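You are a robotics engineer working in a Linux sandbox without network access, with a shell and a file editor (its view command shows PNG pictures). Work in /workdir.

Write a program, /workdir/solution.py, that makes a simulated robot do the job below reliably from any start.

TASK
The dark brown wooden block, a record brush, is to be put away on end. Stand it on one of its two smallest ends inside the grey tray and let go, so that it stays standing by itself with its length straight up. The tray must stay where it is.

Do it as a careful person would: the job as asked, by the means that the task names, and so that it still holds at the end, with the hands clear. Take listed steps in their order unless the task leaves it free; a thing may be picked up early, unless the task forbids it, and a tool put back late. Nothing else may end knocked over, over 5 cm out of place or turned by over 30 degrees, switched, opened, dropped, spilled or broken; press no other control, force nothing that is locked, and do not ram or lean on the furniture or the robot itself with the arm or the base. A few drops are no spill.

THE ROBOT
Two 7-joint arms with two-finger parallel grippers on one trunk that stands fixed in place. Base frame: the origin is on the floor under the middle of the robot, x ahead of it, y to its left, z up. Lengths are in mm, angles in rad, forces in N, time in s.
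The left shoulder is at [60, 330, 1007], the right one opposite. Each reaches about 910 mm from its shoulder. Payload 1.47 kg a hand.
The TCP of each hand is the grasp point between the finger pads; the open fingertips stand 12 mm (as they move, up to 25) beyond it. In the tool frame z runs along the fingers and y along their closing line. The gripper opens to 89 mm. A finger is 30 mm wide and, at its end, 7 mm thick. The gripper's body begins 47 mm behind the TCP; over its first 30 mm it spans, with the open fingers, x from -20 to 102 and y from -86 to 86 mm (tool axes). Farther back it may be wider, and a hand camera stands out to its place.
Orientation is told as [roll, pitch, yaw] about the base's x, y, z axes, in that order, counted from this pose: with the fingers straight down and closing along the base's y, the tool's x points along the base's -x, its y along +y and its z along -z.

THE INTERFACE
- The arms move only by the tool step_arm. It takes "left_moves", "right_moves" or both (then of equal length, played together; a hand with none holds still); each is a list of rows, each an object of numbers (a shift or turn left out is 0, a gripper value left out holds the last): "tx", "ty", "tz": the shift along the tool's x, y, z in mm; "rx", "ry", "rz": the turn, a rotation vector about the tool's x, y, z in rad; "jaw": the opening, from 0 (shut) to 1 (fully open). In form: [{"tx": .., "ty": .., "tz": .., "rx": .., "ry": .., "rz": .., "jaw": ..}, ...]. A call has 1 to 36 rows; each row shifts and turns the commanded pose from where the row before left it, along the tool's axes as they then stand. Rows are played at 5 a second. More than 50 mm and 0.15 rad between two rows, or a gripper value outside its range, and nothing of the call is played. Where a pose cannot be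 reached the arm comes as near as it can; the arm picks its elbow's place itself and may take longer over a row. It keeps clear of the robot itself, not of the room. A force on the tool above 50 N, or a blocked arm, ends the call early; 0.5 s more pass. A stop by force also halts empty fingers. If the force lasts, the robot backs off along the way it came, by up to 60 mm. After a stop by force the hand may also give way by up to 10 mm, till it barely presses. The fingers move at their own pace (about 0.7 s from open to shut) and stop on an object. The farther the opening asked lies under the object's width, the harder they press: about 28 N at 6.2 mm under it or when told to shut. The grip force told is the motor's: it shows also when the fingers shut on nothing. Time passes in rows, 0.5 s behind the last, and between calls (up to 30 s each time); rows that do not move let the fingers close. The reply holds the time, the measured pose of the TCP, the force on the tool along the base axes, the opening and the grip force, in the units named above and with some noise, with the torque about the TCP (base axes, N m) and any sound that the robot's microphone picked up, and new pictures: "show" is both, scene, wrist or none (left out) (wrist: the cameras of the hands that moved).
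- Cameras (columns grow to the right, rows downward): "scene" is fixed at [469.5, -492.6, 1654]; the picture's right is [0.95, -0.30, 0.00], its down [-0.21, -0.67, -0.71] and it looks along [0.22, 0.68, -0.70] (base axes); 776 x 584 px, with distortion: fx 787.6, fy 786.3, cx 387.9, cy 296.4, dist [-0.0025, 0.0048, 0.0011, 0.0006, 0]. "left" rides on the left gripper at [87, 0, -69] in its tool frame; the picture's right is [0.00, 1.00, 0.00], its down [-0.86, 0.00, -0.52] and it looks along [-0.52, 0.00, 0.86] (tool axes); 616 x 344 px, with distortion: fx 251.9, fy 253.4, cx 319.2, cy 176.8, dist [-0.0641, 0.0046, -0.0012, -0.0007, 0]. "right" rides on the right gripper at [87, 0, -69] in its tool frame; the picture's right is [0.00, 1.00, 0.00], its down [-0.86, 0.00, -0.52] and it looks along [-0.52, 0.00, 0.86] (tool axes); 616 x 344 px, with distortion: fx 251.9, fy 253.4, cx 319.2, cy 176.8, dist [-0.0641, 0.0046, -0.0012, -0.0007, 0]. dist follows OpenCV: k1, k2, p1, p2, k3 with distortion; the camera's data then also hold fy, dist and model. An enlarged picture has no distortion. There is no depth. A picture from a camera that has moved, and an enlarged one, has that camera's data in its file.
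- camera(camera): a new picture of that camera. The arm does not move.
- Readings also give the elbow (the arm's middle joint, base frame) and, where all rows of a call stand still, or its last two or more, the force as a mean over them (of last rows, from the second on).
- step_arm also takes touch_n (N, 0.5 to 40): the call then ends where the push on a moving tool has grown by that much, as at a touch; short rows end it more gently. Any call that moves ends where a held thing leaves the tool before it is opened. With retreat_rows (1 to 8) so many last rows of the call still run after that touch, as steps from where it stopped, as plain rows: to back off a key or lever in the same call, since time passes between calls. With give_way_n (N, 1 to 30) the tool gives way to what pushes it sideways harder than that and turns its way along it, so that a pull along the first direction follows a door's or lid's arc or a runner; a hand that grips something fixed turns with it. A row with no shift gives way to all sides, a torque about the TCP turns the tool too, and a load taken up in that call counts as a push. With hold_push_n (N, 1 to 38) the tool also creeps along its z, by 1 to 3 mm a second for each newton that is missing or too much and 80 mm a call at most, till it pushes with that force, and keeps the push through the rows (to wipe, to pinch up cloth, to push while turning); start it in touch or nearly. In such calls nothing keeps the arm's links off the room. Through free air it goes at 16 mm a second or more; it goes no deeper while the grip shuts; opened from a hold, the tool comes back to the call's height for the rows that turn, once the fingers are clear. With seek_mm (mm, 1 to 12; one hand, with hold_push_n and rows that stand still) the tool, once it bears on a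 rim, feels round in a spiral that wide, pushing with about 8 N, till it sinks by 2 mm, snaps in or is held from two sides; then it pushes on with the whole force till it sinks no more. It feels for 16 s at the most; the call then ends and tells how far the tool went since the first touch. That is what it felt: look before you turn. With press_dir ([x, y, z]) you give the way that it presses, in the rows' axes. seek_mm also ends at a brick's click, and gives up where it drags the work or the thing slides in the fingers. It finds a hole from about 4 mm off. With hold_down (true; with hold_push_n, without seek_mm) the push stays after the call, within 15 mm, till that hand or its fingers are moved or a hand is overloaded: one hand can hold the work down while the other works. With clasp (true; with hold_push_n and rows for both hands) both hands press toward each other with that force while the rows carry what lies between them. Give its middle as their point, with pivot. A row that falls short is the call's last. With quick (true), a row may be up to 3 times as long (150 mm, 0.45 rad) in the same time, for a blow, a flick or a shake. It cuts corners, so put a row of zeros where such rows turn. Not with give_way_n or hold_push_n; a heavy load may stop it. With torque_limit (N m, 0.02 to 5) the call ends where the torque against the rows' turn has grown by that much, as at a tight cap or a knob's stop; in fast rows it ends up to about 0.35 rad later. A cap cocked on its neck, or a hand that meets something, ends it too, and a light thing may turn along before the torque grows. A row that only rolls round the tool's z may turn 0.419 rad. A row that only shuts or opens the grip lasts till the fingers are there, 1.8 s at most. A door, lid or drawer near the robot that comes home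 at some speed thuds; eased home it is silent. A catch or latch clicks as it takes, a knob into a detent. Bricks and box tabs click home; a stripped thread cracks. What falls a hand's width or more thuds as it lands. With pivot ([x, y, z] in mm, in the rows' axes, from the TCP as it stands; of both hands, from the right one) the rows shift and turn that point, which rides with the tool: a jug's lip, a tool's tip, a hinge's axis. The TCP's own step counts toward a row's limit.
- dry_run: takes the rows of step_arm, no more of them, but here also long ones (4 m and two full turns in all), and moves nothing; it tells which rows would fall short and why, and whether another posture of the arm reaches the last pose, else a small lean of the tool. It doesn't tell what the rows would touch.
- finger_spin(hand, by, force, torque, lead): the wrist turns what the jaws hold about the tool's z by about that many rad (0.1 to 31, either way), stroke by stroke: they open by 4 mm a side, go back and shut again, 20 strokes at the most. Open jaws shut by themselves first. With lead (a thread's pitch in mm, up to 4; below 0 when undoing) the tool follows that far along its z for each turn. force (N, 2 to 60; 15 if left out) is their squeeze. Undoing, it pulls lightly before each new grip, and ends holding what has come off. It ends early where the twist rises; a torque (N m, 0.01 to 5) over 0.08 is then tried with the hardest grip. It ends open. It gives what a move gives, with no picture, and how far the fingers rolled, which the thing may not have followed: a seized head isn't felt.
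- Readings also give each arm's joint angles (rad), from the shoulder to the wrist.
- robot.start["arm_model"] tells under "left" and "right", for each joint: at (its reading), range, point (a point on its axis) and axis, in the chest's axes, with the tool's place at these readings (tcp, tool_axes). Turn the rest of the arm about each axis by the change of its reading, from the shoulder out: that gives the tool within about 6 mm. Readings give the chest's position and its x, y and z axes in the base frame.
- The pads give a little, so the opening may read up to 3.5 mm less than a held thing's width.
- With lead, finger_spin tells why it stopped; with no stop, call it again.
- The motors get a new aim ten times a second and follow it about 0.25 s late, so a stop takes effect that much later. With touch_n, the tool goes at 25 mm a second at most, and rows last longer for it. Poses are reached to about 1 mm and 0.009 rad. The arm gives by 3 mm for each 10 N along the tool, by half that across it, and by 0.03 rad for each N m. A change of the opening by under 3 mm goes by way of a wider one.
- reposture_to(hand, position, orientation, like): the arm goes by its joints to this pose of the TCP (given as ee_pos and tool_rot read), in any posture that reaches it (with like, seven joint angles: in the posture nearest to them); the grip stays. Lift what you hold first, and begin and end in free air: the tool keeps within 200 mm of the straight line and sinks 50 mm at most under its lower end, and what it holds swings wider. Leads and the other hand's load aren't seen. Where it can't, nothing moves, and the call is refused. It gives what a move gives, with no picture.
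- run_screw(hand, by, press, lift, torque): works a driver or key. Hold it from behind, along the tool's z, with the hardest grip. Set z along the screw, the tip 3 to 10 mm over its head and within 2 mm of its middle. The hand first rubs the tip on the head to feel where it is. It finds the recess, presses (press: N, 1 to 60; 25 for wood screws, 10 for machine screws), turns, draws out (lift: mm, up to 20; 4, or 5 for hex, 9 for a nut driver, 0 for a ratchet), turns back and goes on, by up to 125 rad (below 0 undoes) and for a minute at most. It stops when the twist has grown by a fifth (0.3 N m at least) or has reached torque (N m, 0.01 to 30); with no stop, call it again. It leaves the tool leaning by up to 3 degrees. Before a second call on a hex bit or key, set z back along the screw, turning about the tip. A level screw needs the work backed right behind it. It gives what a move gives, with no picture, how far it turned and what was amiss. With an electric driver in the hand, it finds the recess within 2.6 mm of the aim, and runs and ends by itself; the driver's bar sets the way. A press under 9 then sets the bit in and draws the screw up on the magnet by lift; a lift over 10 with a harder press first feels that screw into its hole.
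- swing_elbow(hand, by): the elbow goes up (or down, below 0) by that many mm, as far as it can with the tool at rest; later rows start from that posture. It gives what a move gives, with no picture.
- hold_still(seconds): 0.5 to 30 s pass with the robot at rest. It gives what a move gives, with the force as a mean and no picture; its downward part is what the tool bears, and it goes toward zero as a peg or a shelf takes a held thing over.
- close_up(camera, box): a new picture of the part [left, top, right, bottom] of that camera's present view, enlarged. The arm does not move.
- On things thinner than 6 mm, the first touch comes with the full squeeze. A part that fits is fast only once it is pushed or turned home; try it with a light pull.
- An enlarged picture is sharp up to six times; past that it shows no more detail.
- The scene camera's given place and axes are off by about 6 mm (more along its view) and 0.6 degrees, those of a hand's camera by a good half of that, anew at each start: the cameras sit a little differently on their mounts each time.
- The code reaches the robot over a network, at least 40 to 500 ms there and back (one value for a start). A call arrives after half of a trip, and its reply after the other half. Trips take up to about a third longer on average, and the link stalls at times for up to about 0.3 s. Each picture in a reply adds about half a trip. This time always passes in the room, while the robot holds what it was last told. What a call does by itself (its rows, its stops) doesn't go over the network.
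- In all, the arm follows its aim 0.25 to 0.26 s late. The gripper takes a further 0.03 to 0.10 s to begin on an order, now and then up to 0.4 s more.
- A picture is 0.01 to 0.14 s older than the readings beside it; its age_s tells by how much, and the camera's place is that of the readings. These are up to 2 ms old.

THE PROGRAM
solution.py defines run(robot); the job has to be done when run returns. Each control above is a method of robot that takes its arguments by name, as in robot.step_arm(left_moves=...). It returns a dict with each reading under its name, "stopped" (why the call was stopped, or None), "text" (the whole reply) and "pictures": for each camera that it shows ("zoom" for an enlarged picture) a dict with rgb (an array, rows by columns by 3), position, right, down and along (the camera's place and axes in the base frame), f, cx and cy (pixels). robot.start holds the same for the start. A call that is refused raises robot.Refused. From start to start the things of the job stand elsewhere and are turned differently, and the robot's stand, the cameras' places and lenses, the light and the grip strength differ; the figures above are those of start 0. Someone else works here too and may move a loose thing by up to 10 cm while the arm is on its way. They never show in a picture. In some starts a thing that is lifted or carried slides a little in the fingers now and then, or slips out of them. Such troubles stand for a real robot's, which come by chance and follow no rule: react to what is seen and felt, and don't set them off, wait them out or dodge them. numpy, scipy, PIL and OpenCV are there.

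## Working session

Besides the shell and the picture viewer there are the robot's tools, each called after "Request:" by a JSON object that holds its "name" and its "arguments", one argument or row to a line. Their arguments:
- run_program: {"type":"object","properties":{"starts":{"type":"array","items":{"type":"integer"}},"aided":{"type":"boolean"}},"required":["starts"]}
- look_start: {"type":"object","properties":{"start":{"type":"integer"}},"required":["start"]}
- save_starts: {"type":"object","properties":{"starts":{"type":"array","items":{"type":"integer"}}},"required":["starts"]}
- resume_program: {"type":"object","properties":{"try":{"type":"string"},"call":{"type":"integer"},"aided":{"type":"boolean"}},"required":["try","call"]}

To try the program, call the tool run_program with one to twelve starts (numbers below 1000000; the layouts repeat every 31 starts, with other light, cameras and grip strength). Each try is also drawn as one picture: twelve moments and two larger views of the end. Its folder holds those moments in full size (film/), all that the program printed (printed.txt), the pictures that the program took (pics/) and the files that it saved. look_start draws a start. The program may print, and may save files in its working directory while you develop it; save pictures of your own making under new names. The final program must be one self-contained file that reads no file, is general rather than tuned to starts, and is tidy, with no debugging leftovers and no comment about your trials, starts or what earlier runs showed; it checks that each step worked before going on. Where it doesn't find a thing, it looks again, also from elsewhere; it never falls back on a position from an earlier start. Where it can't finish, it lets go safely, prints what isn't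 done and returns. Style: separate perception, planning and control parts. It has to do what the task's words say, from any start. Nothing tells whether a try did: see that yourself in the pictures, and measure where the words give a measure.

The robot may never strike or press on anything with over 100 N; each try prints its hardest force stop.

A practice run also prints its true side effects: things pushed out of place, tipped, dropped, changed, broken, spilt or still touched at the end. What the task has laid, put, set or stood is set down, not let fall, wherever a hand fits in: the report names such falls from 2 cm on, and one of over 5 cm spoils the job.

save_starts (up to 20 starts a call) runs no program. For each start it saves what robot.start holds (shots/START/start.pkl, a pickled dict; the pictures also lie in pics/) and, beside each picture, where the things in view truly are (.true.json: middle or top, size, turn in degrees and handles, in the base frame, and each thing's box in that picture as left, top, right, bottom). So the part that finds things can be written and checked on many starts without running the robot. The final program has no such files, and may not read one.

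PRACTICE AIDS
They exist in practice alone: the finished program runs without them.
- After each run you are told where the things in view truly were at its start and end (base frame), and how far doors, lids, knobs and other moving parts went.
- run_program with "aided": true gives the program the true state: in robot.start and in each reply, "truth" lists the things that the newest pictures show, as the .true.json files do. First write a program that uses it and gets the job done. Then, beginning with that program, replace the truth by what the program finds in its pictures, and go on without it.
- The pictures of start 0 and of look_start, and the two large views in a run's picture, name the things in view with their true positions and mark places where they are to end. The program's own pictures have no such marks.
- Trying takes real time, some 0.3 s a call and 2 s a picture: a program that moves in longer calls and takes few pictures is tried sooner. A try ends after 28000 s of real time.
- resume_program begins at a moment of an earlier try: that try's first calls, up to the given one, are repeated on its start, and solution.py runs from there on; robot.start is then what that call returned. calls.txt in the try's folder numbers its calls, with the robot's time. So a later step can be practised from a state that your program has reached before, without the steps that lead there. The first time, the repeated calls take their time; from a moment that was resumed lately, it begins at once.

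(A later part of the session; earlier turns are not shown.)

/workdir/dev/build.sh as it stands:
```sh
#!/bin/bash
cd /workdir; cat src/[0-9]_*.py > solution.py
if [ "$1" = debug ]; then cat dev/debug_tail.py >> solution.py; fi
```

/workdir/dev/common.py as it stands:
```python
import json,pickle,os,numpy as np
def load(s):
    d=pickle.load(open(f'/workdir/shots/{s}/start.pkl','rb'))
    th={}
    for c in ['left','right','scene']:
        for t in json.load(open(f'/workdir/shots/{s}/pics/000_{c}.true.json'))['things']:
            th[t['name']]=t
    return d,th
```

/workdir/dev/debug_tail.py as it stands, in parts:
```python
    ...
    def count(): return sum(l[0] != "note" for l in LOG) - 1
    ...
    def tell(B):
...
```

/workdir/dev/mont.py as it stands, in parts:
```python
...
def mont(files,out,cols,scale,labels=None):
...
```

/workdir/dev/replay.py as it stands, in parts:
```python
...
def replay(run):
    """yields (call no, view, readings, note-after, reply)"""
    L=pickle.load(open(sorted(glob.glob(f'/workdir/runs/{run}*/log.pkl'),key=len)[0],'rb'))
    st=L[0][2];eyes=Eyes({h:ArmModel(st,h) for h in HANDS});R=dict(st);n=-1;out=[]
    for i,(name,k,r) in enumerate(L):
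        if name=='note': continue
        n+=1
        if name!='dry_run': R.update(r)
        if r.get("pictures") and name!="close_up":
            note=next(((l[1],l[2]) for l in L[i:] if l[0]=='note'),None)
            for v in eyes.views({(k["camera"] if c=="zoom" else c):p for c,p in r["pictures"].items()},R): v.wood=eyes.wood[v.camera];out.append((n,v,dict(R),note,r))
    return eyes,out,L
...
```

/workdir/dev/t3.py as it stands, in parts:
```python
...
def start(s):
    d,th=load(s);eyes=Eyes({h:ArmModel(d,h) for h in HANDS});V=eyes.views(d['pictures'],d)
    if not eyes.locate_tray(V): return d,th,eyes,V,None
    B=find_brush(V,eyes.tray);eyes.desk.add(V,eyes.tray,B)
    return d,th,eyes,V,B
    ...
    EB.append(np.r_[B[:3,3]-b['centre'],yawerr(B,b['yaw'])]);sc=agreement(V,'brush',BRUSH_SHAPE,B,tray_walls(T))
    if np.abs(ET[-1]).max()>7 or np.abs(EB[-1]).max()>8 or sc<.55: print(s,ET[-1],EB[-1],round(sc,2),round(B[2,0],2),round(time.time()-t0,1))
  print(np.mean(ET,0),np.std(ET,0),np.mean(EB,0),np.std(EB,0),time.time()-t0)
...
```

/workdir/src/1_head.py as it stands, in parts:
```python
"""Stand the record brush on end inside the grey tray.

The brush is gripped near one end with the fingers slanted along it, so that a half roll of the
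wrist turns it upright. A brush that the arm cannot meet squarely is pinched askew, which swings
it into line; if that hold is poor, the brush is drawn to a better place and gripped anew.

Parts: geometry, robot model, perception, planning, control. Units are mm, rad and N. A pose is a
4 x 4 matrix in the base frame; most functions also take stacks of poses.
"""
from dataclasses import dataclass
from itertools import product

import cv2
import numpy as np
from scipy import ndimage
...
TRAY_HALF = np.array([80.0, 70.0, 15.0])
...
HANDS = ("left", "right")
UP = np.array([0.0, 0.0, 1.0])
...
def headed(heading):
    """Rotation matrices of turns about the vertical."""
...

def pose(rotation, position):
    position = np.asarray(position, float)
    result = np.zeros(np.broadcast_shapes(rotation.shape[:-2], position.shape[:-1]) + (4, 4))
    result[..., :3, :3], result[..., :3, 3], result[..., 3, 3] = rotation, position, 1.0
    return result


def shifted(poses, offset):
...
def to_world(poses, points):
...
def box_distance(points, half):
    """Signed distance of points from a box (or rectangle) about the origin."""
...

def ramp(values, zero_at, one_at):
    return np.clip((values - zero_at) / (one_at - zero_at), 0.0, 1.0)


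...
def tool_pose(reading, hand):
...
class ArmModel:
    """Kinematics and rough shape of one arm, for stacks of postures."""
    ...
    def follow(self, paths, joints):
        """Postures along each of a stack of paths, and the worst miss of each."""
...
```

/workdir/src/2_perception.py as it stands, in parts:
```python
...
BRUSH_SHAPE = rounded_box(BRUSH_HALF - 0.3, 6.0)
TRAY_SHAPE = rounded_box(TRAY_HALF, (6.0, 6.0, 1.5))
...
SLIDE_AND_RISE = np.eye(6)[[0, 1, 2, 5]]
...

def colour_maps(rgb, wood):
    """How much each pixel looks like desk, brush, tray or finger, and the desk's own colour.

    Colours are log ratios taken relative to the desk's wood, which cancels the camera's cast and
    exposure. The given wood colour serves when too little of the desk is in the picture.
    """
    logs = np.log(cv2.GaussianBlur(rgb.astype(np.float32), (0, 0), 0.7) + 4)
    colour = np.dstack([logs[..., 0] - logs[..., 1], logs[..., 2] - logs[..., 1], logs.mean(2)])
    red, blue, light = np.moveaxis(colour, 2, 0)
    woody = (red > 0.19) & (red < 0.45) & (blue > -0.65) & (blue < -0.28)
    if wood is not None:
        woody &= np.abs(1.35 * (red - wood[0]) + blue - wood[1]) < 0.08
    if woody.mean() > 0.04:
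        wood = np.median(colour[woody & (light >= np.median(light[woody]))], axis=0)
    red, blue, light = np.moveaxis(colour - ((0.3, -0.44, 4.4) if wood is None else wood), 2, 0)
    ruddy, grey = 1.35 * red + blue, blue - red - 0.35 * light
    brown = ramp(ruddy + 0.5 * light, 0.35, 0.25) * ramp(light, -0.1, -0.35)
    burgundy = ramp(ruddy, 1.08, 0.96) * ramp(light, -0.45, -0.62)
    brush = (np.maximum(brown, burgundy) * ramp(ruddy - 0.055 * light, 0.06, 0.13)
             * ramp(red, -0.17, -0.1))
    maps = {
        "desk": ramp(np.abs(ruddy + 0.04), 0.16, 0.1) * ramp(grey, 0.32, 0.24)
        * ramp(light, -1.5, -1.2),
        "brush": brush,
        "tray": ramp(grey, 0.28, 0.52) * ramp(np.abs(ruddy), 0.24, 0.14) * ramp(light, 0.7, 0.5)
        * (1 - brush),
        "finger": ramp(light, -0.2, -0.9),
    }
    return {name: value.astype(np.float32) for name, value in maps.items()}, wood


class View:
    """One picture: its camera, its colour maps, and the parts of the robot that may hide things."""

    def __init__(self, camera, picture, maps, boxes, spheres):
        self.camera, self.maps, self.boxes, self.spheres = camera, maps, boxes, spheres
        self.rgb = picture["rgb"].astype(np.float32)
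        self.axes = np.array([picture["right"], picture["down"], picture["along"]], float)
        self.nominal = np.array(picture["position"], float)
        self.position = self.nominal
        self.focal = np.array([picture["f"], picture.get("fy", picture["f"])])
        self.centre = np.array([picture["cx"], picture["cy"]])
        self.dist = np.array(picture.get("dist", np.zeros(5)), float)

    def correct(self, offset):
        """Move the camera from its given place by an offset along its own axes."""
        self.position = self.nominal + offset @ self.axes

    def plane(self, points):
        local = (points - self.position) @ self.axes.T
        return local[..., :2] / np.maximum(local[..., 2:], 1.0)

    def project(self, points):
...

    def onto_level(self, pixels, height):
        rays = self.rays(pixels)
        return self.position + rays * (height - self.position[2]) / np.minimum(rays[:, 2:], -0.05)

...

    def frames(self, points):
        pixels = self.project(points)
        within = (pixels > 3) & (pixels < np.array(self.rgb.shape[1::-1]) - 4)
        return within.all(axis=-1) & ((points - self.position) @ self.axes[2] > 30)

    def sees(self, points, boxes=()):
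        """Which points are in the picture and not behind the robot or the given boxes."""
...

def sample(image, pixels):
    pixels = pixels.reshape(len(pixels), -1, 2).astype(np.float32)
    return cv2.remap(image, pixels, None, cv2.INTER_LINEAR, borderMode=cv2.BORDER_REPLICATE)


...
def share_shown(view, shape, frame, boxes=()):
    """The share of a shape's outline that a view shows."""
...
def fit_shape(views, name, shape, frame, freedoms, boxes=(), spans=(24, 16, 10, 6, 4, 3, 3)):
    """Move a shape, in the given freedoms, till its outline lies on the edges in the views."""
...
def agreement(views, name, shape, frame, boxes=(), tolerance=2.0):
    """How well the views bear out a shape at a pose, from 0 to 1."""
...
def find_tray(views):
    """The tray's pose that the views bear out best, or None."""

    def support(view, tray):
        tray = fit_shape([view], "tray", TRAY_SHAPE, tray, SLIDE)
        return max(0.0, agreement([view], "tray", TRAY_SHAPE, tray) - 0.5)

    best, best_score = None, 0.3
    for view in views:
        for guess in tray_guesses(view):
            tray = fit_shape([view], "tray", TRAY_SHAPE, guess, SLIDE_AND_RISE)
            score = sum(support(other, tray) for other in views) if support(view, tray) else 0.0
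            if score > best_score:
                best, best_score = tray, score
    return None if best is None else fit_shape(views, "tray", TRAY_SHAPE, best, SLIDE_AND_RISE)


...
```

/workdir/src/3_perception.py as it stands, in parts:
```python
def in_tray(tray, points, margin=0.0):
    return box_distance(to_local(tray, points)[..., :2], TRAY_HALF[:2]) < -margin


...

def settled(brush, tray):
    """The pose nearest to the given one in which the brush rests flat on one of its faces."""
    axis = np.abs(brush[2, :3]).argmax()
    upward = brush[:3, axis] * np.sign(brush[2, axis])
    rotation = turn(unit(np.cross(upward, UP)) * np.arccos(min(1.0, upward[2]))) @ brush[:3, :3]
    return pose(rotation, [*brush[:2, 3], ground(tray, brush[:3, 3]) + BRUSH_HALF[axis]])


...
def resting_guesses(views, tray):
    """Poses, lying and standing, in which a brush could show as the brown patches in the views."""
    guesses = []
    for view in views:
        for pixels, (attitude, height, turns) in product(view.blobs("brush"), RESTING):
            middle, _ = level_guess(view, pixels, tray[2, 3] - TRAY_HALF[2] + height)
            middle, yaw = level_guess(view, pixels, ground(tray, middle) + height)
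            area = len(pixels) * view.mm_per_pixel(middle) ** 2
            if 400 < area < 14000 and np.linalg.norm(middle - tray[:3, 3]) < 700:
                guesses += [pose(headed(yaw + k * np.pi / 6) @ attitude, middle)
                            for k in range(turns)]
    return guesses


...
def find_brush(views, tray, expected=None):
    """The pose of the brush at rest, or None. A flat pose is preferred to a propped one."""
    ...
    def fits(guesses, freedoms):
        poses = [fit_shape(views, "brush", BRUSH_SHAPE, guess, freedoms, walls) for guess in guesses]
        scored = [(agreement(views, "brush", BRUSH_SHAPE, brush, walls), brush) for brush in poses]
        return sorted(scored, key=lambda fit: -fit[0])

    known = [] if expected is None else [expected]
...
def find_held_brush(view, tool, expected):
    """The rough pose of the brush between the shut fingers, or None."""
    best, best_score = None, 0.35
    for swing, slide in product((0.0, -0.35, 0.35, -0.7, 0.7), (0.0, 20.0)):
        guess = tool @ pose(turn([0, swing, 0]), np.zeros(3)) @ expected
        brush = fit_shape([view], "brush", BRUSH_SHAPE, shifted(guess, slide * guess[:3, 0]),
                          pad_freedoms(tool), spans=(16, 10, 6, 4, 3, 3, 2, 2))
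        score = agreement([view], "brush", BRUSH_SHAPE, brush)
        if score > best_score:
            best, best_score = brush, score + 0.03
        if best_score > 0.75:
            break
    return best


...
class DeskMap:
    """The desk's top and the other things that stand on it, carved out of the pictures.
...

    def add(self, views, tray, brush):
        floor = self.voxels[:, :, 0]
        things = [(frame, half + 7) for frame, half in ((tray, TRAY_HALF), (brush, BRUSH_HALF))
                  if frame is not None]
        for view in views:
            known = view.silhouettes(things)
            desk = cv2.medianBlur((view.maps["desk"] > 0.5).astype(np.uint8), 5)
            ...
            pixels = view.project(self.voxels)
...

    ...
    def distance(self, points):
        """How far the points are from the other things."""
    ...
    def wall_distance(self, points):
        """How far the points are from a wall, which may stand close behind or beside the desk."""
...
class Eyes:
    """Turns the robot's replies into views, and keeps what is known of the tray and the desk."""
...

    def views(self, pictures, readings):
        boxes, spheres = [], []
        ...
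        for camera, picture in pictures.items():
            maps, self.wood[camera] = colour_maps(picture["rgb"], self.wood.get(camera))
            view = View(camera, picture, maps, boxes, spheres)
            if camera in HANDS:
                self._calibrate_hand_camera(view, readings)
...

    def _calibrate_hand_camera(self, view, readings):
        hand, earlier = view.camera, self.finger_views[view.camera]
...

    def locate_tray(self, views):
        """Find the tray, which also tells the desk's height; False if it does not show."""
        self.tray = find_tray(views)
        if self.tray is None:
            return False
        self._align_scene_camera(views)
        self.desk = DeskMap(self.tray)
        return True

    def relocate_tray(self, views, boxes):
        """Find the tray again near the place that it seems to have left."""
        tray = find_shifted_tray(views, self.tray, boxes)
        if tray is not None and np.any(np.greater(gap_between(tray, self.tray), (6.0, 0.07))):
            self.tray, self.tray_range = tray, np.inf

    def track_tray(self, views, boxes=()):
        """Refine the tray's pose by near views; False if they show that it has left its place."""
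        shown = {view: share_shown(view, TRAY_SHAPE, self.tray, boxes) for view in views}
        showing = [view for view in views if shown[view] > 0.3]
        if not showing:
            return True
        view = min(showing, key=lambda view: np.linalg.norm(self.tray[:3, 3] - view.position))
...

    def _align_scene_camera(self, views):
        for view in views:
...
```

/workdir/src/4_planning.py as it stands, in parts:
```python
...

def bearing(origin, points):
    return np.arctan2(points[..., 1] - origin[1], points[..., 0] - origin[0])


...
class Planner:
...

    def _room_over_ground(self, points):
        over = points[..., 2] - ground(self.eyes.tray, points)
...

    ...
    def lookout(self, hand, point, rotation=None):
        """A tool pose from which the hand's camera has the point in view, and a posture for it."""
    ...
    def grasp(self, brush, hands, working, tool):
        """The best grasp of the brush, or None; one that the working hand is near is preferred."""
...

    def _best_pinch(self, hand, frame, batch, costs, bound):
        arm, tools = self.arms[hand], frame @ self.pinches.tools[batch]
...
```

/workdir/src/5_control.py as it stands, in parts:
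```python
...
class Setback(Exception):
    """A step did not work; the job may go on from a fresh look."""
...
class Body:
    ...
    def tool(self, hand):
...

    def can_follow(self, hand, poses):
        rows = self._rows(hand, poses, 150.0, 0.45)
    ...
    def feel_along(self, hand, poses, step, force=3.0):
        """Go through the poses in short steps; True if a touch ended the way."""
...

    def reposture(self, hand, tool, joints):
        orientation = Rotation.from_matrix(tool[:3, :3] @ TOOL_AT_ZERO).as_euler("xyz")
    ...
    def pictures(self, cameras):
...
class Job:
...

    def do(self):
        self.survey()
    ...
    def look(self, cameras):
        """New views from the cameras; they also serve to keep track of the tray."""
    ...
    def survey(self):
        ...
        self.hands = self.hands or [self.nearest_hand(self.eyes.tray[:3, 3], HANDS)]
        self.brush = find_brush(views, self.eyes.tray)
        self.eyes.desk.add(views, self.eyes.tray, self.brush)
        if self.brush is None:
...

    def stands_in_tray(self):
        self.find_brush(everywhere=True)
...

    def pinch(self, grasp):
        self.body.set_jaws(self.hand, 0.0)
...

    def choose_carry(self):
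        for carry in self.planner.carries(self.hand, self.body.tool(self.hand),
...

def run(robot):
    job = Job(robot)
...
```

View /workdir/dev/m5.png

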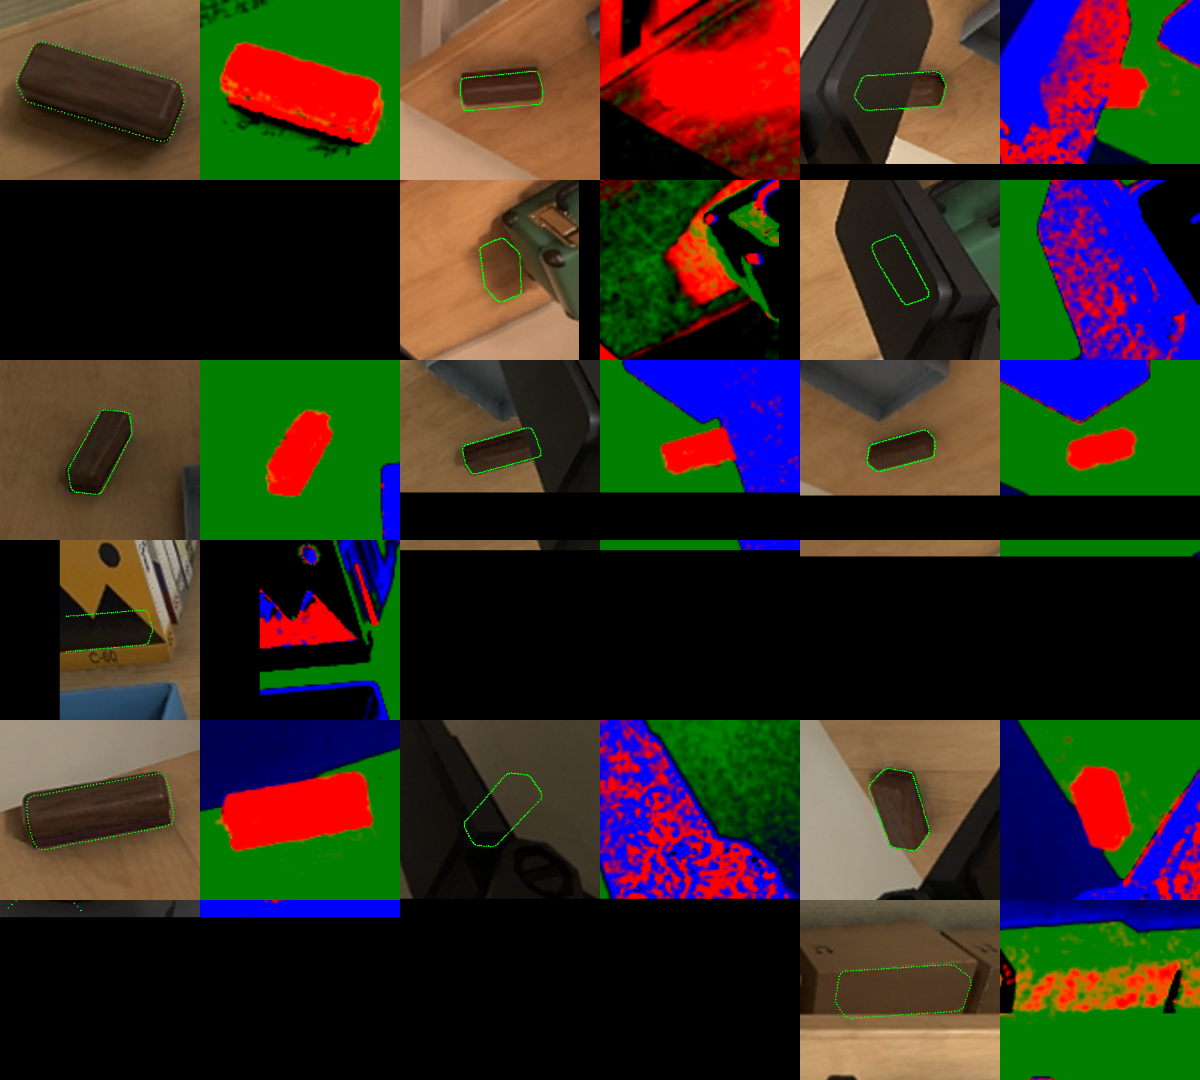

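```bash
cd /workdir/dev; cat > t38.py <<'E'
import sys,pickle;sys.path.insert(0,'/workdir/dev')
from t3 import *
np.set_printoptions(precision=2)
out=[]
for s in range(100):
    d,th=load(s);eyes=Eyes({h:ArmModel(d,h) for h in HANDS});V=eyes.views(d['pictures'],d);t=th['recycling tray'];T=pose(headed(np.radians(t['yaw'])),t['centre'])
    g=np.array([[x,y,-15] for x in np.arange(-120,121,8.) for y in np.arange(-120,121,8.)]);g=g[box_distance(g[:,:2],TRAY_HALF[:2])>15];P=to_world(T,g)
    for v in V:
        ok=v.sees(P,[(T,TRAY_HALF+5)])
        if ok.sum()<60: out.append((s,v.camera,None,eyes.wood[v.camera]));continue
        L=np.log(sample(cv2.GaussianBlur(v.rgb,(0,0),.7),v.project(P[ok]))[:,0]+4);C=np.c_[L[:,0]-L[:,1],L[:,2]-L[:,1],L.mean(1)]
        out.append((s,v.camera,np.median(C[C[:,2]>=np.median(C[:,2])],0),eyes.wood[v.camera]))
pickle.dump(out,open('/tmp/t38.pkl','wb'))
A=np.array([o[2] for o in out if o[2] is not None]);print(len(A),np.percentile(A,[0,1,5,50,95,99,100],axis=0))
D=[]
for s,c,true,w in out:
    if true is None: print(s,c,'unseen',w);continue
    if w is None: print(s,c,true,None);continue
    e=true-w;ruddy=1.35*e[0]+e[1];D.append([ruddy,*e])
    if abs(ruddy)>.05 or abs(e[2])>.3 or abs(e[1]-e[0])>.1: print(s,c,true,w,'ruddy %.2f'%ruddy)
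print(np.std(D,0))
E
python3 t38.py
```

```text
300 [[ 0.1  -0.54  4.09]
 [ 0.15 -0.52  4.29]
 [ 0.22 -0.49  4.41]
 [ 0.27 -0.41  4.64]
 [ 0.34 -0.32  4.87]
 [ 0.36 -0.28  4.95]
 [ 0.44 -0.23  5.09]]
13 right [ 0.13 -0.23  4.45] [ 0.24 -0.37  4.6 ] ruddy -0.01
14 scene [ 0.19 -0.27  4.87] [ 0.24 -0.36  4.69] ruddy 0.02
39 right [ 0.44 -0.51  4.69] [ 0.24 -0.36  4.88] ruddy 0.12
44 right [ 0.14 -0.28  4.22] [ 0.25 -0.41  4.26] ruddy -0.02
45 scene [ 0.24 -0.26  4.78] [ 0.29 -0.36  4.61] ruddy 0.03
75 right [ 0.1  -0.32  4.09] [ 0.22 -0.47  4.06] ruddy -0.02
91 scene [ 0.22 -0.3   4.68] [ 0.21 -0.35  4.8 ] ruddy 0.06
[0.01 0.02 0.02 0.09]
```

```bash
cd /workdir; python3 - <<'E'
def sub(path, old, new):
    s=open(path).read(); assert s.count(old)==1,(path,old,s.count(old))
    open(path,'w').write(s.replace(old,new))
P2,P3,P4,P5='src/2_perception.py','src/3_perception.py','src/4_planning.py','src/5_control.py'
s=open(P2).read()
a=s.index('def colour_maps(rgb, wood):'); b=s.index('    ruddy, grey = ')
s=s[:a]+'''def log_colours(rgb):
    """For each pixel its red and its blue against its green, and its lightness, as logarithms."""
    logs = np.log(cv2.GaussianBlur(rgb, (0, 0), 0.7) + 4)
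    return np.dstack([logs[..., 0] - logs[..., 1], logs[..., 2] - logs[..., 1], logs.mean(2)])


def unshaded(colours):
    """The median of the lighter half of some colours."""
    return np.median(colours[colours[:, 2] >= np.median(colours[:, 2])], axis=0)


def wood_colour(colours, expected):
    """The desk's colour in a picture: one close to the expected, if given, or that of any wood."""
    if expected is None:
        expected, leeway = np.array([0.32, -0.46, 4.4]), (0.13, 0.18, 0.3)
    else:
        leeway = (0.08, 0.11, 0.08)
    red, blue, _ = np.moveaxis(colours - expected, 2, 0)
    woody = (np.abs(np.dstack([red, blue, 1.35 * red + blue])) < leeway).all(axis=2)
    return unshaded(colours[woody]) if woody.mean() > 0.04 else expected


def colour_maps(colours):
    """How much each pixel looks like desk, brush, tray or finger.

    The colours are taken relative to the desk's, which cancels the camera's cast and exposure.
    """
    red, blue, light = np.moveaxis(colours, 2, 0)
'''+s[b:]
open(P2,'w').write(s)
sub(P2,"maps.items()}, wood\n","maps.items()}\n")
sub(P2,'''    def __init__(self, camera, picture, maps, boxes, spheres):
        self.camera, self.maps, self.boxes, self.spheres = camera, maps, boxes, spheres
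        self.rgb = picture["rgb"].astype(np.float32)
''','''    def __init__(self, camera, picture, boxes, spheres):
        self.camera, self.boxes, self.spheres = camera, boxes, spheres
        self.rgb = picture["rgb"].astype(np.float32)
        self.colours = log_colours(self.rgb)
        self.maps = None
''')
sub(P2,'''    def correct(self, offset):''','''    def classify(self, expected_wood):
        """Make the colour maps; returns the desk's colour that they refer to."""
        wood = wood_colour(self.colours, expected_wood)
        self.maps = colour_maps(self.colours - wood)
        return wood

    def correct(self, offset):''')
sub(P3,'''            maps, self.wood[camera] = colour_maps(picture["rgb"], self.wood.get(camera))
            view = View(camera, picture, maps, boxes, spheres)
''','''            view = View(camera, picture, boxes, spheres)
            self.wood[camera] = view.classify(self.wood.get(camera))
''')
sub(P3,'''        self.tray = find_tray(views)
        if self.tray is None:
            return False
        self._align_scene_camera(views)
        self.desk = DeskMap(self.tray)
        return True
''','''        tray = find_tray(views)
        if tray is None:
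            return False
        for view in views:
            self._calibrate_colours(view, tray)
        self.tray = fit_shape(views, "tray", TRAY_SHAPE, tray, SLIDE_AND_RISE)
        self._align_scene_camera(views)
        self.desk = DeskMap(self.tray)
        return True

    def _calibrate_colours(self, view, tray):
        """Take a camera's colour of the desk from the wood round the tray."""
        steps = np.arange(-120.0, 121.0, 8.0)
        spots = to_world(tray, np.array(list(product(steps, steps, [-TRAY_HALF[2]]))))
        spots = spots[view.sees(spots, [(tray, TRAY_HALF + [15.0, 15.0, 5.0])])]
        if len(spots) >= 60:
            wood = unshaded(sample(view.colours, view.project(spots))[:, 0])
            self.wood[view.camera] = view.classify(wood)
''')
sub(P2,'''    return None if best is None else fit_shape(views, "tray", TRAY_SHAPE, best, SLIDE_AND_RISE)
''','''    return best
''')
sub(P3,'''tray[:3, 3]) < 700:''','''tray[:3, 3]) < 600:''')
sub(P3,'''        scored = [(agreement(views, "brush", BRUSH_SHAPE, brush, walls), brush) for brush in poses]
''','''        scored = [(agreement(views, "brush", BRUSH_SHAPE, brush, walls), brush) for brush in poses
                  if any(share_shown(view, BRUSH_SHAPE, brush, walls) > 0.35 for view in views)]
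''')
sub(P5,'''        self.brush = find_brush(views, self.eyes.tray)
''','''        views = [view for view in views if view.camera in ("scene", *self.hands)]
        self.brush = find_brush(views, self.eyes.tray)
''')
E
dev/build.sh; cd dev; python3 - <<'E'
s=open('t3.py').read()
s=s.replace("    B=find_brush(V,eyes.tray)","    hands=[h for h in HANDS if np.ptp(bearing(eyes.arms[h].shoulder,np.array([tool_pose(d,h)[:3,3],eyes.tray[:3,3]])))<np.radians(50)];V=[v for v in V if v.camera in('scene',*hands)]\n    B=find_brush(V,eyes.tray)")
s=s.replace(">7 or np.abs(EB[-1]).max()>8 or sc<.55",">10 or np.abs(EB[-1]).max()>12 or sc<.6 or abs(B[2,0])>.05")
open('t3.py','w').write(s)
s=open('t38.py').read().replace("t=th['recycling tray']","eyes.locate_tray(V);t=th['recycling tray']");open('t38.py','w').write(s)
E
(python3 t3.py 0 50 > /tmp/a.txt 2>&1 &  python3 t3.py 50 100 > /tmp/b.txt 2>&1; wait); cat /tmp/a.txt /tmp/b.txt
```

```text
48 [  7.1  -2.3 -11.   -0.1] [  9.1  -3.2 -11.    0.6] 0.88 0.0 7.1
[-0.3 -1.  -1.1 -0.2] [3.2 1.8 3.4 0.3] [-0.6 -1.2 -1.3  0.1] [4.4 1.8 3.3 0.7] 4.625076055526733
56 [ 5.5  1.7 -4.1 -0.8] [ 5.8 -0.6 -4.1 -1.3] 0.6 0.0 5.5
75 [-6.9 -2.7  6.2 -0.5] [-5.3  6.   6.2  0.3] 0.47 0.0 2.7
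79 [10.3  0.7 -8.1 -0.2] [ 9.5 -0.9 -8.1 -0.7] 0.9 0.0 5.6
[ 0.3 -1.1 -1.2 -0.2] [3.6 1.6 3.3 0.4] [-0.5 -1.2 -1.2 -0. ] [4.4 1.8 3.3 1.2] 6.751906633377075
```

```bash
cd /workdir/dev; python3 t38.py | tail -8; cat > t39.py <<'E'
import sys,glob,os,pickle;sys.path.insert(0,'/workdir/dev')
from replay import *
np.set_printoptions(precision=2)
for run in sorted(os.path.basename(p) for p in glob.glob('/workdir/runs/018*')+glob.glob('/workdir/runs/012*')):
    L=pickle.load(open(f'/workdir/runs/{run}/log.pkl','rb'));st=L[0][2];eyes=Eyes({h:ArmModel(st,h) for h in HANDS});eyes.locate_tray(eyes.views(st['pictures'],st));w0=dict(eyes.wood);D={}
    for name,k,r in L[1:]:
        if name in('camera','close_up'):
            c=k['camera'];p=list(r['pictures'].values())[0];eyes.wood[c]=wood_colour(log_colours(p['rgb'].astype('f4')),eyes.wood[c]);D.setdefault(c,[]).append(eyes.wood[c]-w0[c])
    print(run,{c:(np.min(v,0).round(2).tolist(),np.max(v,0).round(2).tolist()) for c,v in ((c,np.array(v,float)) for c,v in D.items()) if c!='scene' and len(v)>6})
E
python3 t39.py
```

```text
 [ 0.22 -0.49  4.4 ]
 [ 0.28 -0.41  4.64]
 [ 0.34 -0.31  4.87]
 [ 0.36 -0.28  4.97]
 [ 0.44 -0.23  5.09]]
44 right [ 0.14 -0.28  4.22] [ 0.1  -0.27  4.57] ruddy 0.05
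75 right [ 0.1  -0.32  4.09] [ 0.07 -0.32  4.51] ruddy 0.05
[0.01 0.01 0.01 0.08]
012_start10 {'right': ([-0.0, -0.04, -0.17], [0.03, 0.01, 0.11])}
012_start12 {'right': ([-0.01, -0.02, -0.09], [0.02, 0.01, 0.06])}
012_start17 {'right': ([-0.01, -0.02, 0.05], [0.01, 0.01, 0.2])}
012_start18 {'right': ([-0.0, -0.04, -0.22], [0.04, 0.0, -0.02])}
012_start19 {'left': ([0.0, -0.01, -0.22], [0.02, 0.0, -0.04])}
012_start20 {'left': ([-0.01, -0.04, -0.33], [0.03, 0.02, -0.09])}
012_start23 {'left': ([-0.0, -0.01, -0.19], [0.02, 0.02, 0.06])}
012_start26 {'right': ([-0.0, -0.03, -0.21], [0.03, 0.01, -0.01])}
018_start10 {'left': ([-0.01, -0.01, -0.17], [0.01, 0.02, 0.05]), 'right': ([-0.03, -0.03, -0.24], [0.03, 0.03, 0.15])}
018_start2 {'right': ([-0.26, -0.01, -0.97], [0.01, 0.33, 0.33])}
018_start22 {'left': ([-0.04, -0.03, -0.2], [0.03, 0.06, 0.24])}
018_start29 {'left': ([-0.03, -0.06, -0.32], [0.06, 0.05, 0.2]), 'right': ([-0.01, 0.01, -0.15], [-0.0, 0.01, -0.04])}
018_start30 {'right': ([-0.01, -0.03, -0.33], [0.03, 0.02, -0.1])}
018_start4 {'left': ([-0.03, -0.02, -0.1], [0.01, 0.04, 0.14])}
```

```bash
cd /workdir/dev; cat > t40.py <<'E'
import sys,glob,os,pickle;sys.path.insert(0,'/workdir/dev')
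from replay import *
np.set_printoptions(precision=2)
L=pickle.load(open(f'/workdir/runs/018_start2/log.pkl','rb'));st=L[0][2];eyes=Eyes({h:ArmModel(st,h) for h in HANDS});eyes.locate_tray(eyes.views(st['pictures'],st));w0=dict(eyes.wood);print(w0);ims=[];lab=[]
for n,(name,k,r) in enumerate([l for l in L if l[0]!='note']):
    if name in('camera','close_up') and k['camera']=='right':
        c=k['camera'];p=list(r['pictures'].values())[0];C=log_colours(p['rgb'].astype('f4'));eyes.wood[c]=wood_colour(C,eyes.wood[c])
        red,blue,_=np.moveaxis(C-w0[c],2,0);woody=(np.abs(np.dstack([red,blue,1.35*red+blue]))<(0.08,0.11,0.08)).all(2)
        print(n,name,eyes.wood[c]-w0[c],'anchored',wood_colour(C,w0[c])-w0[c],'%.2f'%woody.mean());ims.append(cv2.resize(p['rgb'][...,::-1],(246,138)));lab.append(n)
mont(ims,'/workdir/dev/m5.png',5,1,lab)
E
python3 t40.py
```

```text
{'scene': array([ 0.29, -0.42,  4.58], dtype=float32), 'right': array([ 0.26, -0.4 ,  4.65], dtype=float32), 'left': array([ 0.27, -0.43,  4.56], dtype=float32)}
7 camera [-0.01  0.01  0.09] anchored [-0.01  0.01  0.09] 0.34
10 camera [ 0.01 -0.01  0.01] anchored [ 0.01 -0.01  0.01] 0.43
15 camera [ 0.01 -0.01 -0.09] anchored [ 0.01 -0.01 -0.09] 0.46
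19 camera [ 0.01 -0.01 -0.03] anchored [ 0.01 -0.01 -0.03] 0.40
21 close_up [ 0.    0.01 -0.01] anchored [-0.    0.01 -0.01] 0.63
24 camera [ 0.01 -0.    0.03] anchored [ 0.01 -0.01  0.03] 0.40
26 close_up [0.01 0.   0.06] anchored [0.01 0.   0.06] 0.68
29 camera [ 0.    0.   -0.03] anchored [ 0.    0.   -0.03] 0.36
31 close_up [ 0.01 -0.   -0.01] anchored [ 0.01 -0.   -0.01] 0.46
35 camera [-0.03  0.07  0.15] anchored [-0.03  0.07  0.15] 0.15
36 close_up [-0.1   0.11 -0.02] anchored [0. 0. 0.] 0.01
39 camera [-0.15  0.2   0.25] anchored [-0.02  0.06  0.13] 0.14
41 close_up [-0.16  0.21  0.2 ] anchored [0. 0. 0.] 0.01
43 camera [-0.19  0.24  0.27] anchored [-0.01  0.02  0.01] 0.29
45 close_up [-0.23  0.31 -0.74] anchored [-0.01  0.02  0.05] 0.22
48 camera [-0.19  0.24  0.27] anchored [-0.01  0.02 -0.01] 0.31
50 close_up [-0.25  0.33 -0.97] anchored [-0.    0.01  0.03] 0.21
52 camera [-0.19  0.26  0.31] anchored [-0.01  0.03  0.07] 0.31
53 close_up [-0.26  0.33 -0.84] anchored [-0.01  0.01  0.11] 0.16
58 camera [-0.19  0.25  0.33] anchored [-0.    0.   -0.01] 0.37
```

View /workdir/dev/m5.png

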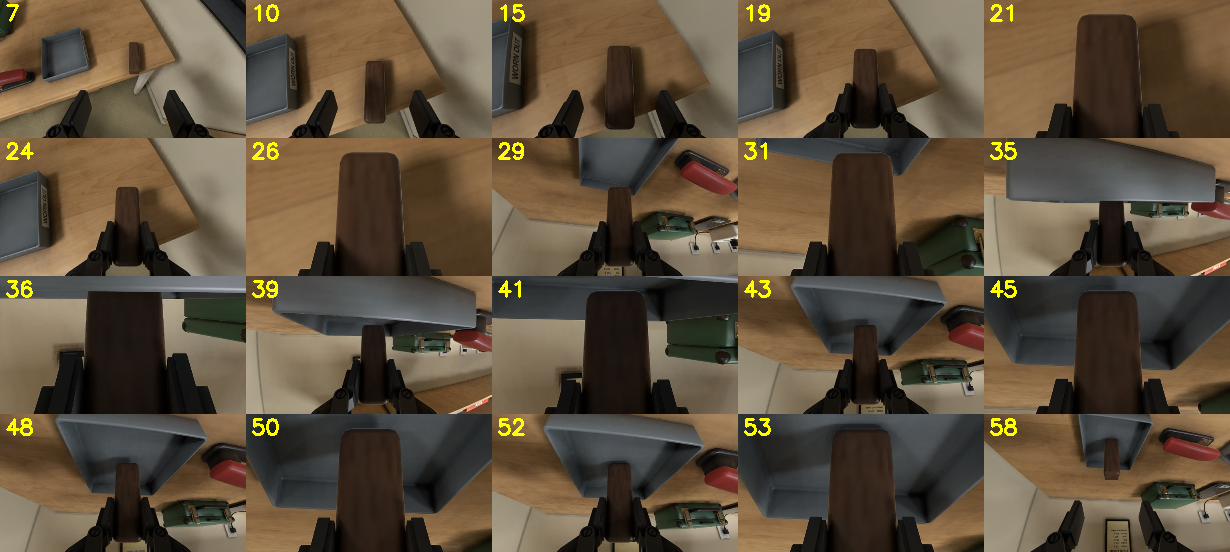

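```bash
cd /workdir; python3 - <<'E'
def sub(path, old, new):
    s=open(path).read(); assert s.count(old)==1,(path,old,s.count(old))
    open(path,'w').write(s.replace(old,new))
P1,P2,P3,P4,P5='src/1_head.py','src/2_perception.py','src/3_perception.py','src/4_planning.py','src/5_control.py'
sub(P2,'''        """Make the colour maps; returns the desk's colour that they refer to."""
        wood = wood_colour(self.colours, expected_wood)
        self.maps = colour_maps(self.colours - wood)
        return wood
''','''        """Make the colour maps, given the desk's colour in this camera if that is known."""
        self.maps = colour_maps(self.colours - wood_colour(self.colours, expected_wood))
''')
sub(P3,'''            self.wood[camera] = view.classify(self.wood.get(camera))
''','''            view.classify(self.wood.get(camera))
''')
sub(P3,'''            wood = unshaded(sample(view.colours, view.project(spots))[:, 0])
            self.wood[view.camera] = view.classify(wood)
''','''            self.wood[view.camera] = unshaded(sample(view.colours, view.project(spots))[:, 0])
            view.classify(self.wood[view.camera])
''')
# move the tray helpers together
s=open(P3).read(); a=s.index('def in_tray'); b=s.index('def settled'); blk=s[a:b]; open(P3,'w').write(s[b:])
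sub(P2,'def log_colours',blk+'def log_colours')
s=open('dev/replay.py').read()
s=s.replace("v.wood=eyes.wood[v.camera];","").replace("R=dict(st);n=-1","eyes.locate_tray(eyes.views(st['pictures'],st));R=dict(st);n=-1");open('dev/replay.py','w').write(s)
E
dev/build.sh; awk 'length>100{print FILENAME": "FNR": "$0}' src/*.py; python3 -m pyflakes solution.py 2>&1 | head; python3 - <<'E'
import ast,re
src=open('/workdir/solution.py').read();t=ast.parse(src)
names=[n.name for n in ast.walk(t) if isinstance(n,(ast.FunctionDef,ast.ClassDef))]+[x.id for n in t.body if isinstance(n,ast.Assign) for x in ast.walk(n.targets[0]) if isinstance(x,ast.Name)]
print([n for n in names if len(re.findall(r'\b'+n+r'\b',src))<2])
attrs=set(re.findall(r'self\.(\w+)',src));print([a for a in attrs if len(re.findall(r'\.'+a+r'\b',src))<2])
print([n.name for n in ast.walk(t) if isinstance(n,ast.FunctionDef) and not ast.get_docstring(n) and n.name!='__init__'])
E
```

```text
src/3_perception.py: 46:         poses = [fit_shape(views, "brush", BRUSH_SHAPE, guess, freedoms, walls) for guess in guesses]
src/3_perception.py: 189:             self.empty |= view.frames(self.voxels) & (sample(clear, pixels).reshape(self.empty.shape) > 0)
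src/4_planning.py: 25:     """Where a hand meets the brush: to pinch it with a hold, or to press on it and draw it along."""
src/4_planning.py: 68:     spots = middle + half * np.array(list(product(np.linspace(-1, 1, 15), [0], np.linspace(-1, 1, 15))))
src/4_planning.py: 152:         gap[:, wrist] = np.minimum(gap[:, wrist], self.eyes.desk.wall_distance(middles[:, wrist]) + 5)
src/4_planning.py: 277:         """Carries of the held brush, best first: to stand it up if the hold allows, else to lay it."""
src/5_control.py: 288:             lookout, joints = self.planner.lookout(grasp.hand, grasp.tool[:3, 3], grasp.tool[:3, :3])
src/5_control.py: 383:         if not (drop > 12.0 and self.body.feel_along(self.hand, [shifted(tool, (8 - drop) * UP)], 4.0)
python3.13: No module named pyflakes
[]
['_top', '_standing_places', '_draw', 'pinch', '_calibrate_colours', 'DEPTHS', '_calibrate_hand_camera', 'choose_carry', '_lying_places', 'lower', 'choose_grasp', 'RISES', 'LEVELS', '_lifted', 'survey', 'stands_in_tray', 'carry_along', 'park', 'SKEWS', 'ATTEMPTS', 'put_down', 'straddle', 'KNOCKS', '_best_pinch', 'SLANTS', '_workspace', 'hover_over', 'WALL_GAP', '_pinch_frames', 'pick_up', 'OPENINGS']
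['unit', 'rotvec_of', 'pose', 'shifted', 'to_world', 'to_local', 'ramp', 'tool_pose', 'in_tray', 'sample', 'bearing', 'run', 'plane', 'project', 'rays', 'onto_level', 'mm_per_pixel', 'frames', 'support', 'fits', 'add', '_hull', '_index', 'views', '_calibrate_hand_camera', '_align_scene_camera', 'desk_height', '_room_on_desk', '_room_over_ground', '_reach_cost', '_best_pinch', 'tool', 'joints', 'opening', '_rows', 'can_follow', 'reposture', 'pictures', 'close_up', 'do', 'holding', 'stands_in_tray', 'nearest_hand', 'pinch', 'choose_carry']
```

```bash
cd /workdir; python3 - <<'E'
def sub(path, old, new):
    s=open(path).read(); assert s.count(old)==1,(path,old,s.count(old))
    open(path,'w').write(s.replace(old,new))
def doc(path, head, text):
    ind=' '*(len(head)-len(head.lstrip())+4)
    sub(path, '\n'+head+'\n', '\n'+head+'\n'+ind+'"""'+text+'"""\n')
P1,P2,P3,P4,P5='src/1_head.py','src/2_perception.py','src/3_perception.py','src/4_planning.py','src/5_control.py'
s=open(P1).read(); a=s.index('from dataclasses')
open(P1,'w').write('''"""Stand the record brush on end inside the grey tray.

The tray and the brush are found by fitting their outlines to the pictures. The brush is gripped
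near one end with the fingers slanted along it, so that a half roll of the wrist turns it upright,
and is lowered till the tray's floor bears it. A brush that the arm cannot meet squarely is pinched
askew, which swings it into line. If the hold is poor, the brush is laid in a better place and
gripped anew; if no pinch is possible at all, it is first drawn nearer under the fingertips. Each
step is checked by sight or touch, and after a setback the job goes on from a fresh look.

Parts: geometry, robot model, perception, planning, control. Units are mm, rad and N. A pose is a
4 x 4 matrix in the base frame; most functions also take stacks of poses. A hold is the pose of
the brush in the tool frame.
"""
'''+s[a:])
doc(P1,'def pose(rotation, position):','Poses made of rotation matrices and positions.')
doc(P1,'def ramp(values, zero_at, one_at):','A straight rise from 0 to 1 between two values, level beyond them.')
doc(P2,'def in_tray(tray, points, margin=0.0):',"Which points lie within the tray's outline, seen from above.")
doc(P2,'def sample(image, pixels):','The values of an image at rows of pixel positions.')
doc(P2,'    def plane(self, points):','Points on the undistorted image plane at unit distance.')
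doc(P2,'    def onto_level(self, pixels, height):','Where the rays of pixels meet a level plane.')
doc(P2,'    def frames(self, points):','Which points fall within the picture.')
sub(P3,'''        poses = [fit_shape(views, "brush", BRUSH_SHAPE, guess, freedoms, walls) for guess in guesses]
''','''        """The scores and poses of the guesses once they are fitted, best first."""
        poses = [fit_shape(views, "brush", BRUSH_SHAPE, rough, freedoms, walls) for rough in guesses]
'''.replace('rough, freedoms, walls) for rough in guesses]','guess, freedoms, walls)\n                 for guess in guesses]'))
sub(P3,'''    def add(self, views, tray, brush):
        floor''','''    def add(self, views, tray, brush):
        """Take in more views; the tray and the brush, if that was found, are not mapped."""
        floor''')
sub(P3,'''            self.empty |= view.frames(self.voxels) & (sample(clear, pixels).reshape(self.empty.shape) > 0)
''','''            behind = sample(clear, pixels).reshape(self.empty.shape)
            self.empty |= view.frames(self.voxels) & (behind > 0)
''')
doc(P3,'    def views(self, pictures, readings):','Views of pictures that were taken with the robot as the readings tell.')
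doc(P3,'    def _calibrate_hand_camera(self, view, readings):',"Learn a hand camera's true place from its first few views of the open fingers.")
doc(P3,'    def _align_scene_camera(self, views):','Shift the scene camera so that it shows the tray where that is known to be.')
sub(P4,'"""Where a hand meets the brush: to pinch it with a hold, or to press on it and draw it along."""','"""Where a hand meets the brush, to pinch it with a hold or to press on it and draw it."""')
sub(P4,'''    spots = middle + half * np.array(list(product(np.linspace(-1, 1, 15), [0], np.linspace(-1, 1, 15))))
''','''    steps = np.linspace(-1, 1, 15)
    spots = middle + half * np.array(list(product(steps, [0], steps)))
''')
sub(P4,'''        gap[:, wrist] = np.minimum(gap[:, wrist], self.eyes.desk.wall_distance(middles[:, wrist]) + 5)
''','''        to_wall = self.eyes.desk.wall_distance(middles[:, wrist]) + 5.0
        gap[:, wrist] = np.minimum(gap[:, wrist], to_wall)
''')
sub(P4,'"""Carries of the held brush, best first: to stand it up if the hold allows, else to lay it."""','"""Carries, best first: to stand the brush up if the hold allows, else to lay it down."""')
doc(P4,'def bearing(origin, points):','The heading from the origin to the points.')
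doc(P4,'    def _room_over_ground(self, points):','The same, with the ground too, which may be passed much closer.')
doc(P4,'    def _best_pinch(self, hand, frame, batch, costs, bound):','The cheapest of a batch of pinches, with clearance and posture counted, and its cost.')
sub(P5,'''            lookout, joints = self.planner.lookout(grasp.hand, grasp.tool[:3, 3], grasp.tool[:3, :3])
''','''            lookout, joints = self.planner.lookout(grasp.hand, hover[:3, 3], hover[:3, :3])
''')
sub(P5,'''        if not (drop > 12.0 and self.body.feel_along(self.hand, [shifted(tool, (8 - drop) * UP)], 4.0)
                or self.body.feel_along(self.hand, [shifted(tool, (-20 - drop) * UP)], 1.0)):
            raise Setback("the brush met no support")
''','''        near, beyond = shifted(tool, (8.0 - drop) * UP), shifted(tool, (-20.0 - drop) * UP)
        touched = drop > 12.0 and self.body.feel_along(self.hand, [near], 4.0)
        if not (touched or self.body.feel_along(self.hand, [beyond], 1.0)):
            raise Setback("the brush met no support")
''')
doc(P5,'    def can_follow(self, hand, poses):','Whether the arm, by its own account, would reach all of the poses.')
doc(P5,'    def reposture(self, hand, tool, joints):','Go through free air to a tool pose, in about the given posture.')
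doc(P5,'    def do(self):','Return once the brush is seen to stand in the tray, with the hand clear of it.')
doc(P5,'    def stands_in_tray(self):',"Look whether the brush stands straight up within the tray's walls.")
doc(P5,'    def pinch(self, grasp):',"Shut the fingers, and check by their opening that they hold the brush.")
doc(P5,'    def choose_carry(self):',"The best planned carry that the arm can follow.")
doc(P5,'def run(robot):',"Do the job, or else let go safely and tell what is not done.")
E
dev/build.sh; awk 'length>100{print FILENAME": "FNR": "$0}' src/*.py; python3 -c "import solution"; grep -n -B3 -A3 "^# ====" solution.py | head -60; cd dev; python3 t18.py 018_start29 018_start22 016_start1 017_start24 018_start2 2>&1 | tail -20
```

```text
28-UP = np.array([0.0, 0.0, 1.0])
29-
30-
31:# =============================================================================================
32-# Geometry
33:# =============================================================================================
34-
35-CORNERS = np.array(list(product((-1.0, 1.0), repeat=3)))
36-
--
121-    return np.clip((values - zero_at) / (one_at - zero_at), 0.0, 1.0)
122-
123-
124:# =============================================================================================
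125-# Robot model
126:# =============================================================================================
127-
128-TOOL_AT_ZERO = np.diag([-1.0, 1.0, -1.0])
129-FINGER_HALF_WIDTH = 15.0
--
253-        return np.stack([middle for middle, _ in cover], axis=1), np.array([r for _, r in cover])
254-
255-
256:# =============================================================================================
257-# Perception
258:# =============================================================================================
259-
260-BRUSH_SHAPE = rounded_box(BRUSH_HALF - 0.3, 6.0)
261-TRAY_SHAPE = rounded_box(TRAY_HALF, (6.0, 6.0, 1.5))
--
975-                if agreement([view], "tray", TRAY_SHAPE, tray) > 0.5:
976-                    self.offsets["scene"] += view.axes @ (self.tray[:3, 3] - tray[:3, 3])
977-                    view.correct(self.offsets["scene"])
978:# =============================================================================================
979-# Planning
980:# =============================================================================================
981-
982-HOVER = 45.0
983-FLOOR_GAP = 4.0
--
1322-                if gaps.min() > 3.0 and cost < best_cost:
1323-                    best_cost, best = cost, shifted(path, lifts)
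1324-        return best_cost, best
1325:# =============================================================================================
1326-# Control
1327:# =============================================================================================
1328-
1329-class Setback(Exception):
1330-    """A step did not work; the job may go on from a fresh look."""
== 018_start29
== 018_start22
36 slr tt 90 0.86 [ 7.   4.5 -3.6] el 0 roll 0 low 2  1.8s BAD
39 slr tt 90 0.84 [ 7.3  4.6 -3.6] el 0 roll 0 low 2  0.1s BAD
== 016_start1
25 slr tt 86 0.90 [-0.7  1.3  0.5] el 22 roll 3 low 4 propped 3.1s BAD
31 slr tt 86 0.83 [1.1 0.6 2. ] el 22 roll 3 low 5 propped 3.8s BAD
35 r tt 86 0.82 [-0.2  2.5 -3.6] el 22 roll 3 low -1 propped 0.7s BAD
43 r tt 86 0.85 [ 0.5  1.3 -0.4] el 22 roll 3 low 3 propped 0.4s BAD
51 slr tt 86 0.81 [ 1.7  0.5 -0.8] el 21 roll 8 low 2 propped 3.9s BAD
54 l tt 86 0.88 [-0.5 -0.2 -2.1] el 21 roll 8 low 1 propped 0.4s BAD
== 017_start24
== 018_start2
```

```bash
cd /workdir; for f in src/[1-4]_*.py; do python3 - "$f" <<'E'
import sys
s=open(sys.argv[1]).read().rstrip('\n')+'\n\n\n'; open(sys.argv[1],'w').write(s)
E
done; dev/build.sh; python3 -c "import solution"; grep -n -i "sabot\|dev only\|pickle\|open(" solution.py; wc -l solution.py; tail -15 solution.py; md5sum solution.py
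```

```text
1755 solution.py
            self.body.set_jaws(self.hand, JAW_SPAN)


def run(robot):
    """Do the job, or else let go safely and tell what is not done."""
    job = Job(robot)
    try:
        job.do()
        print("Done: the brush stands on end in the tray.")
    except (Impasse, Setback, robot.Refused) as reason:
        print(f"Not done: the brush does not stand in the tray, because {reason}.")
        try:
            job.let_go()
        except (Setback, robot.Refused) as trouble:
            print(f"The hand could not be drawn clear: {trouble}")
06df4103f42512c71dd30081d31aa552  solution.py
```

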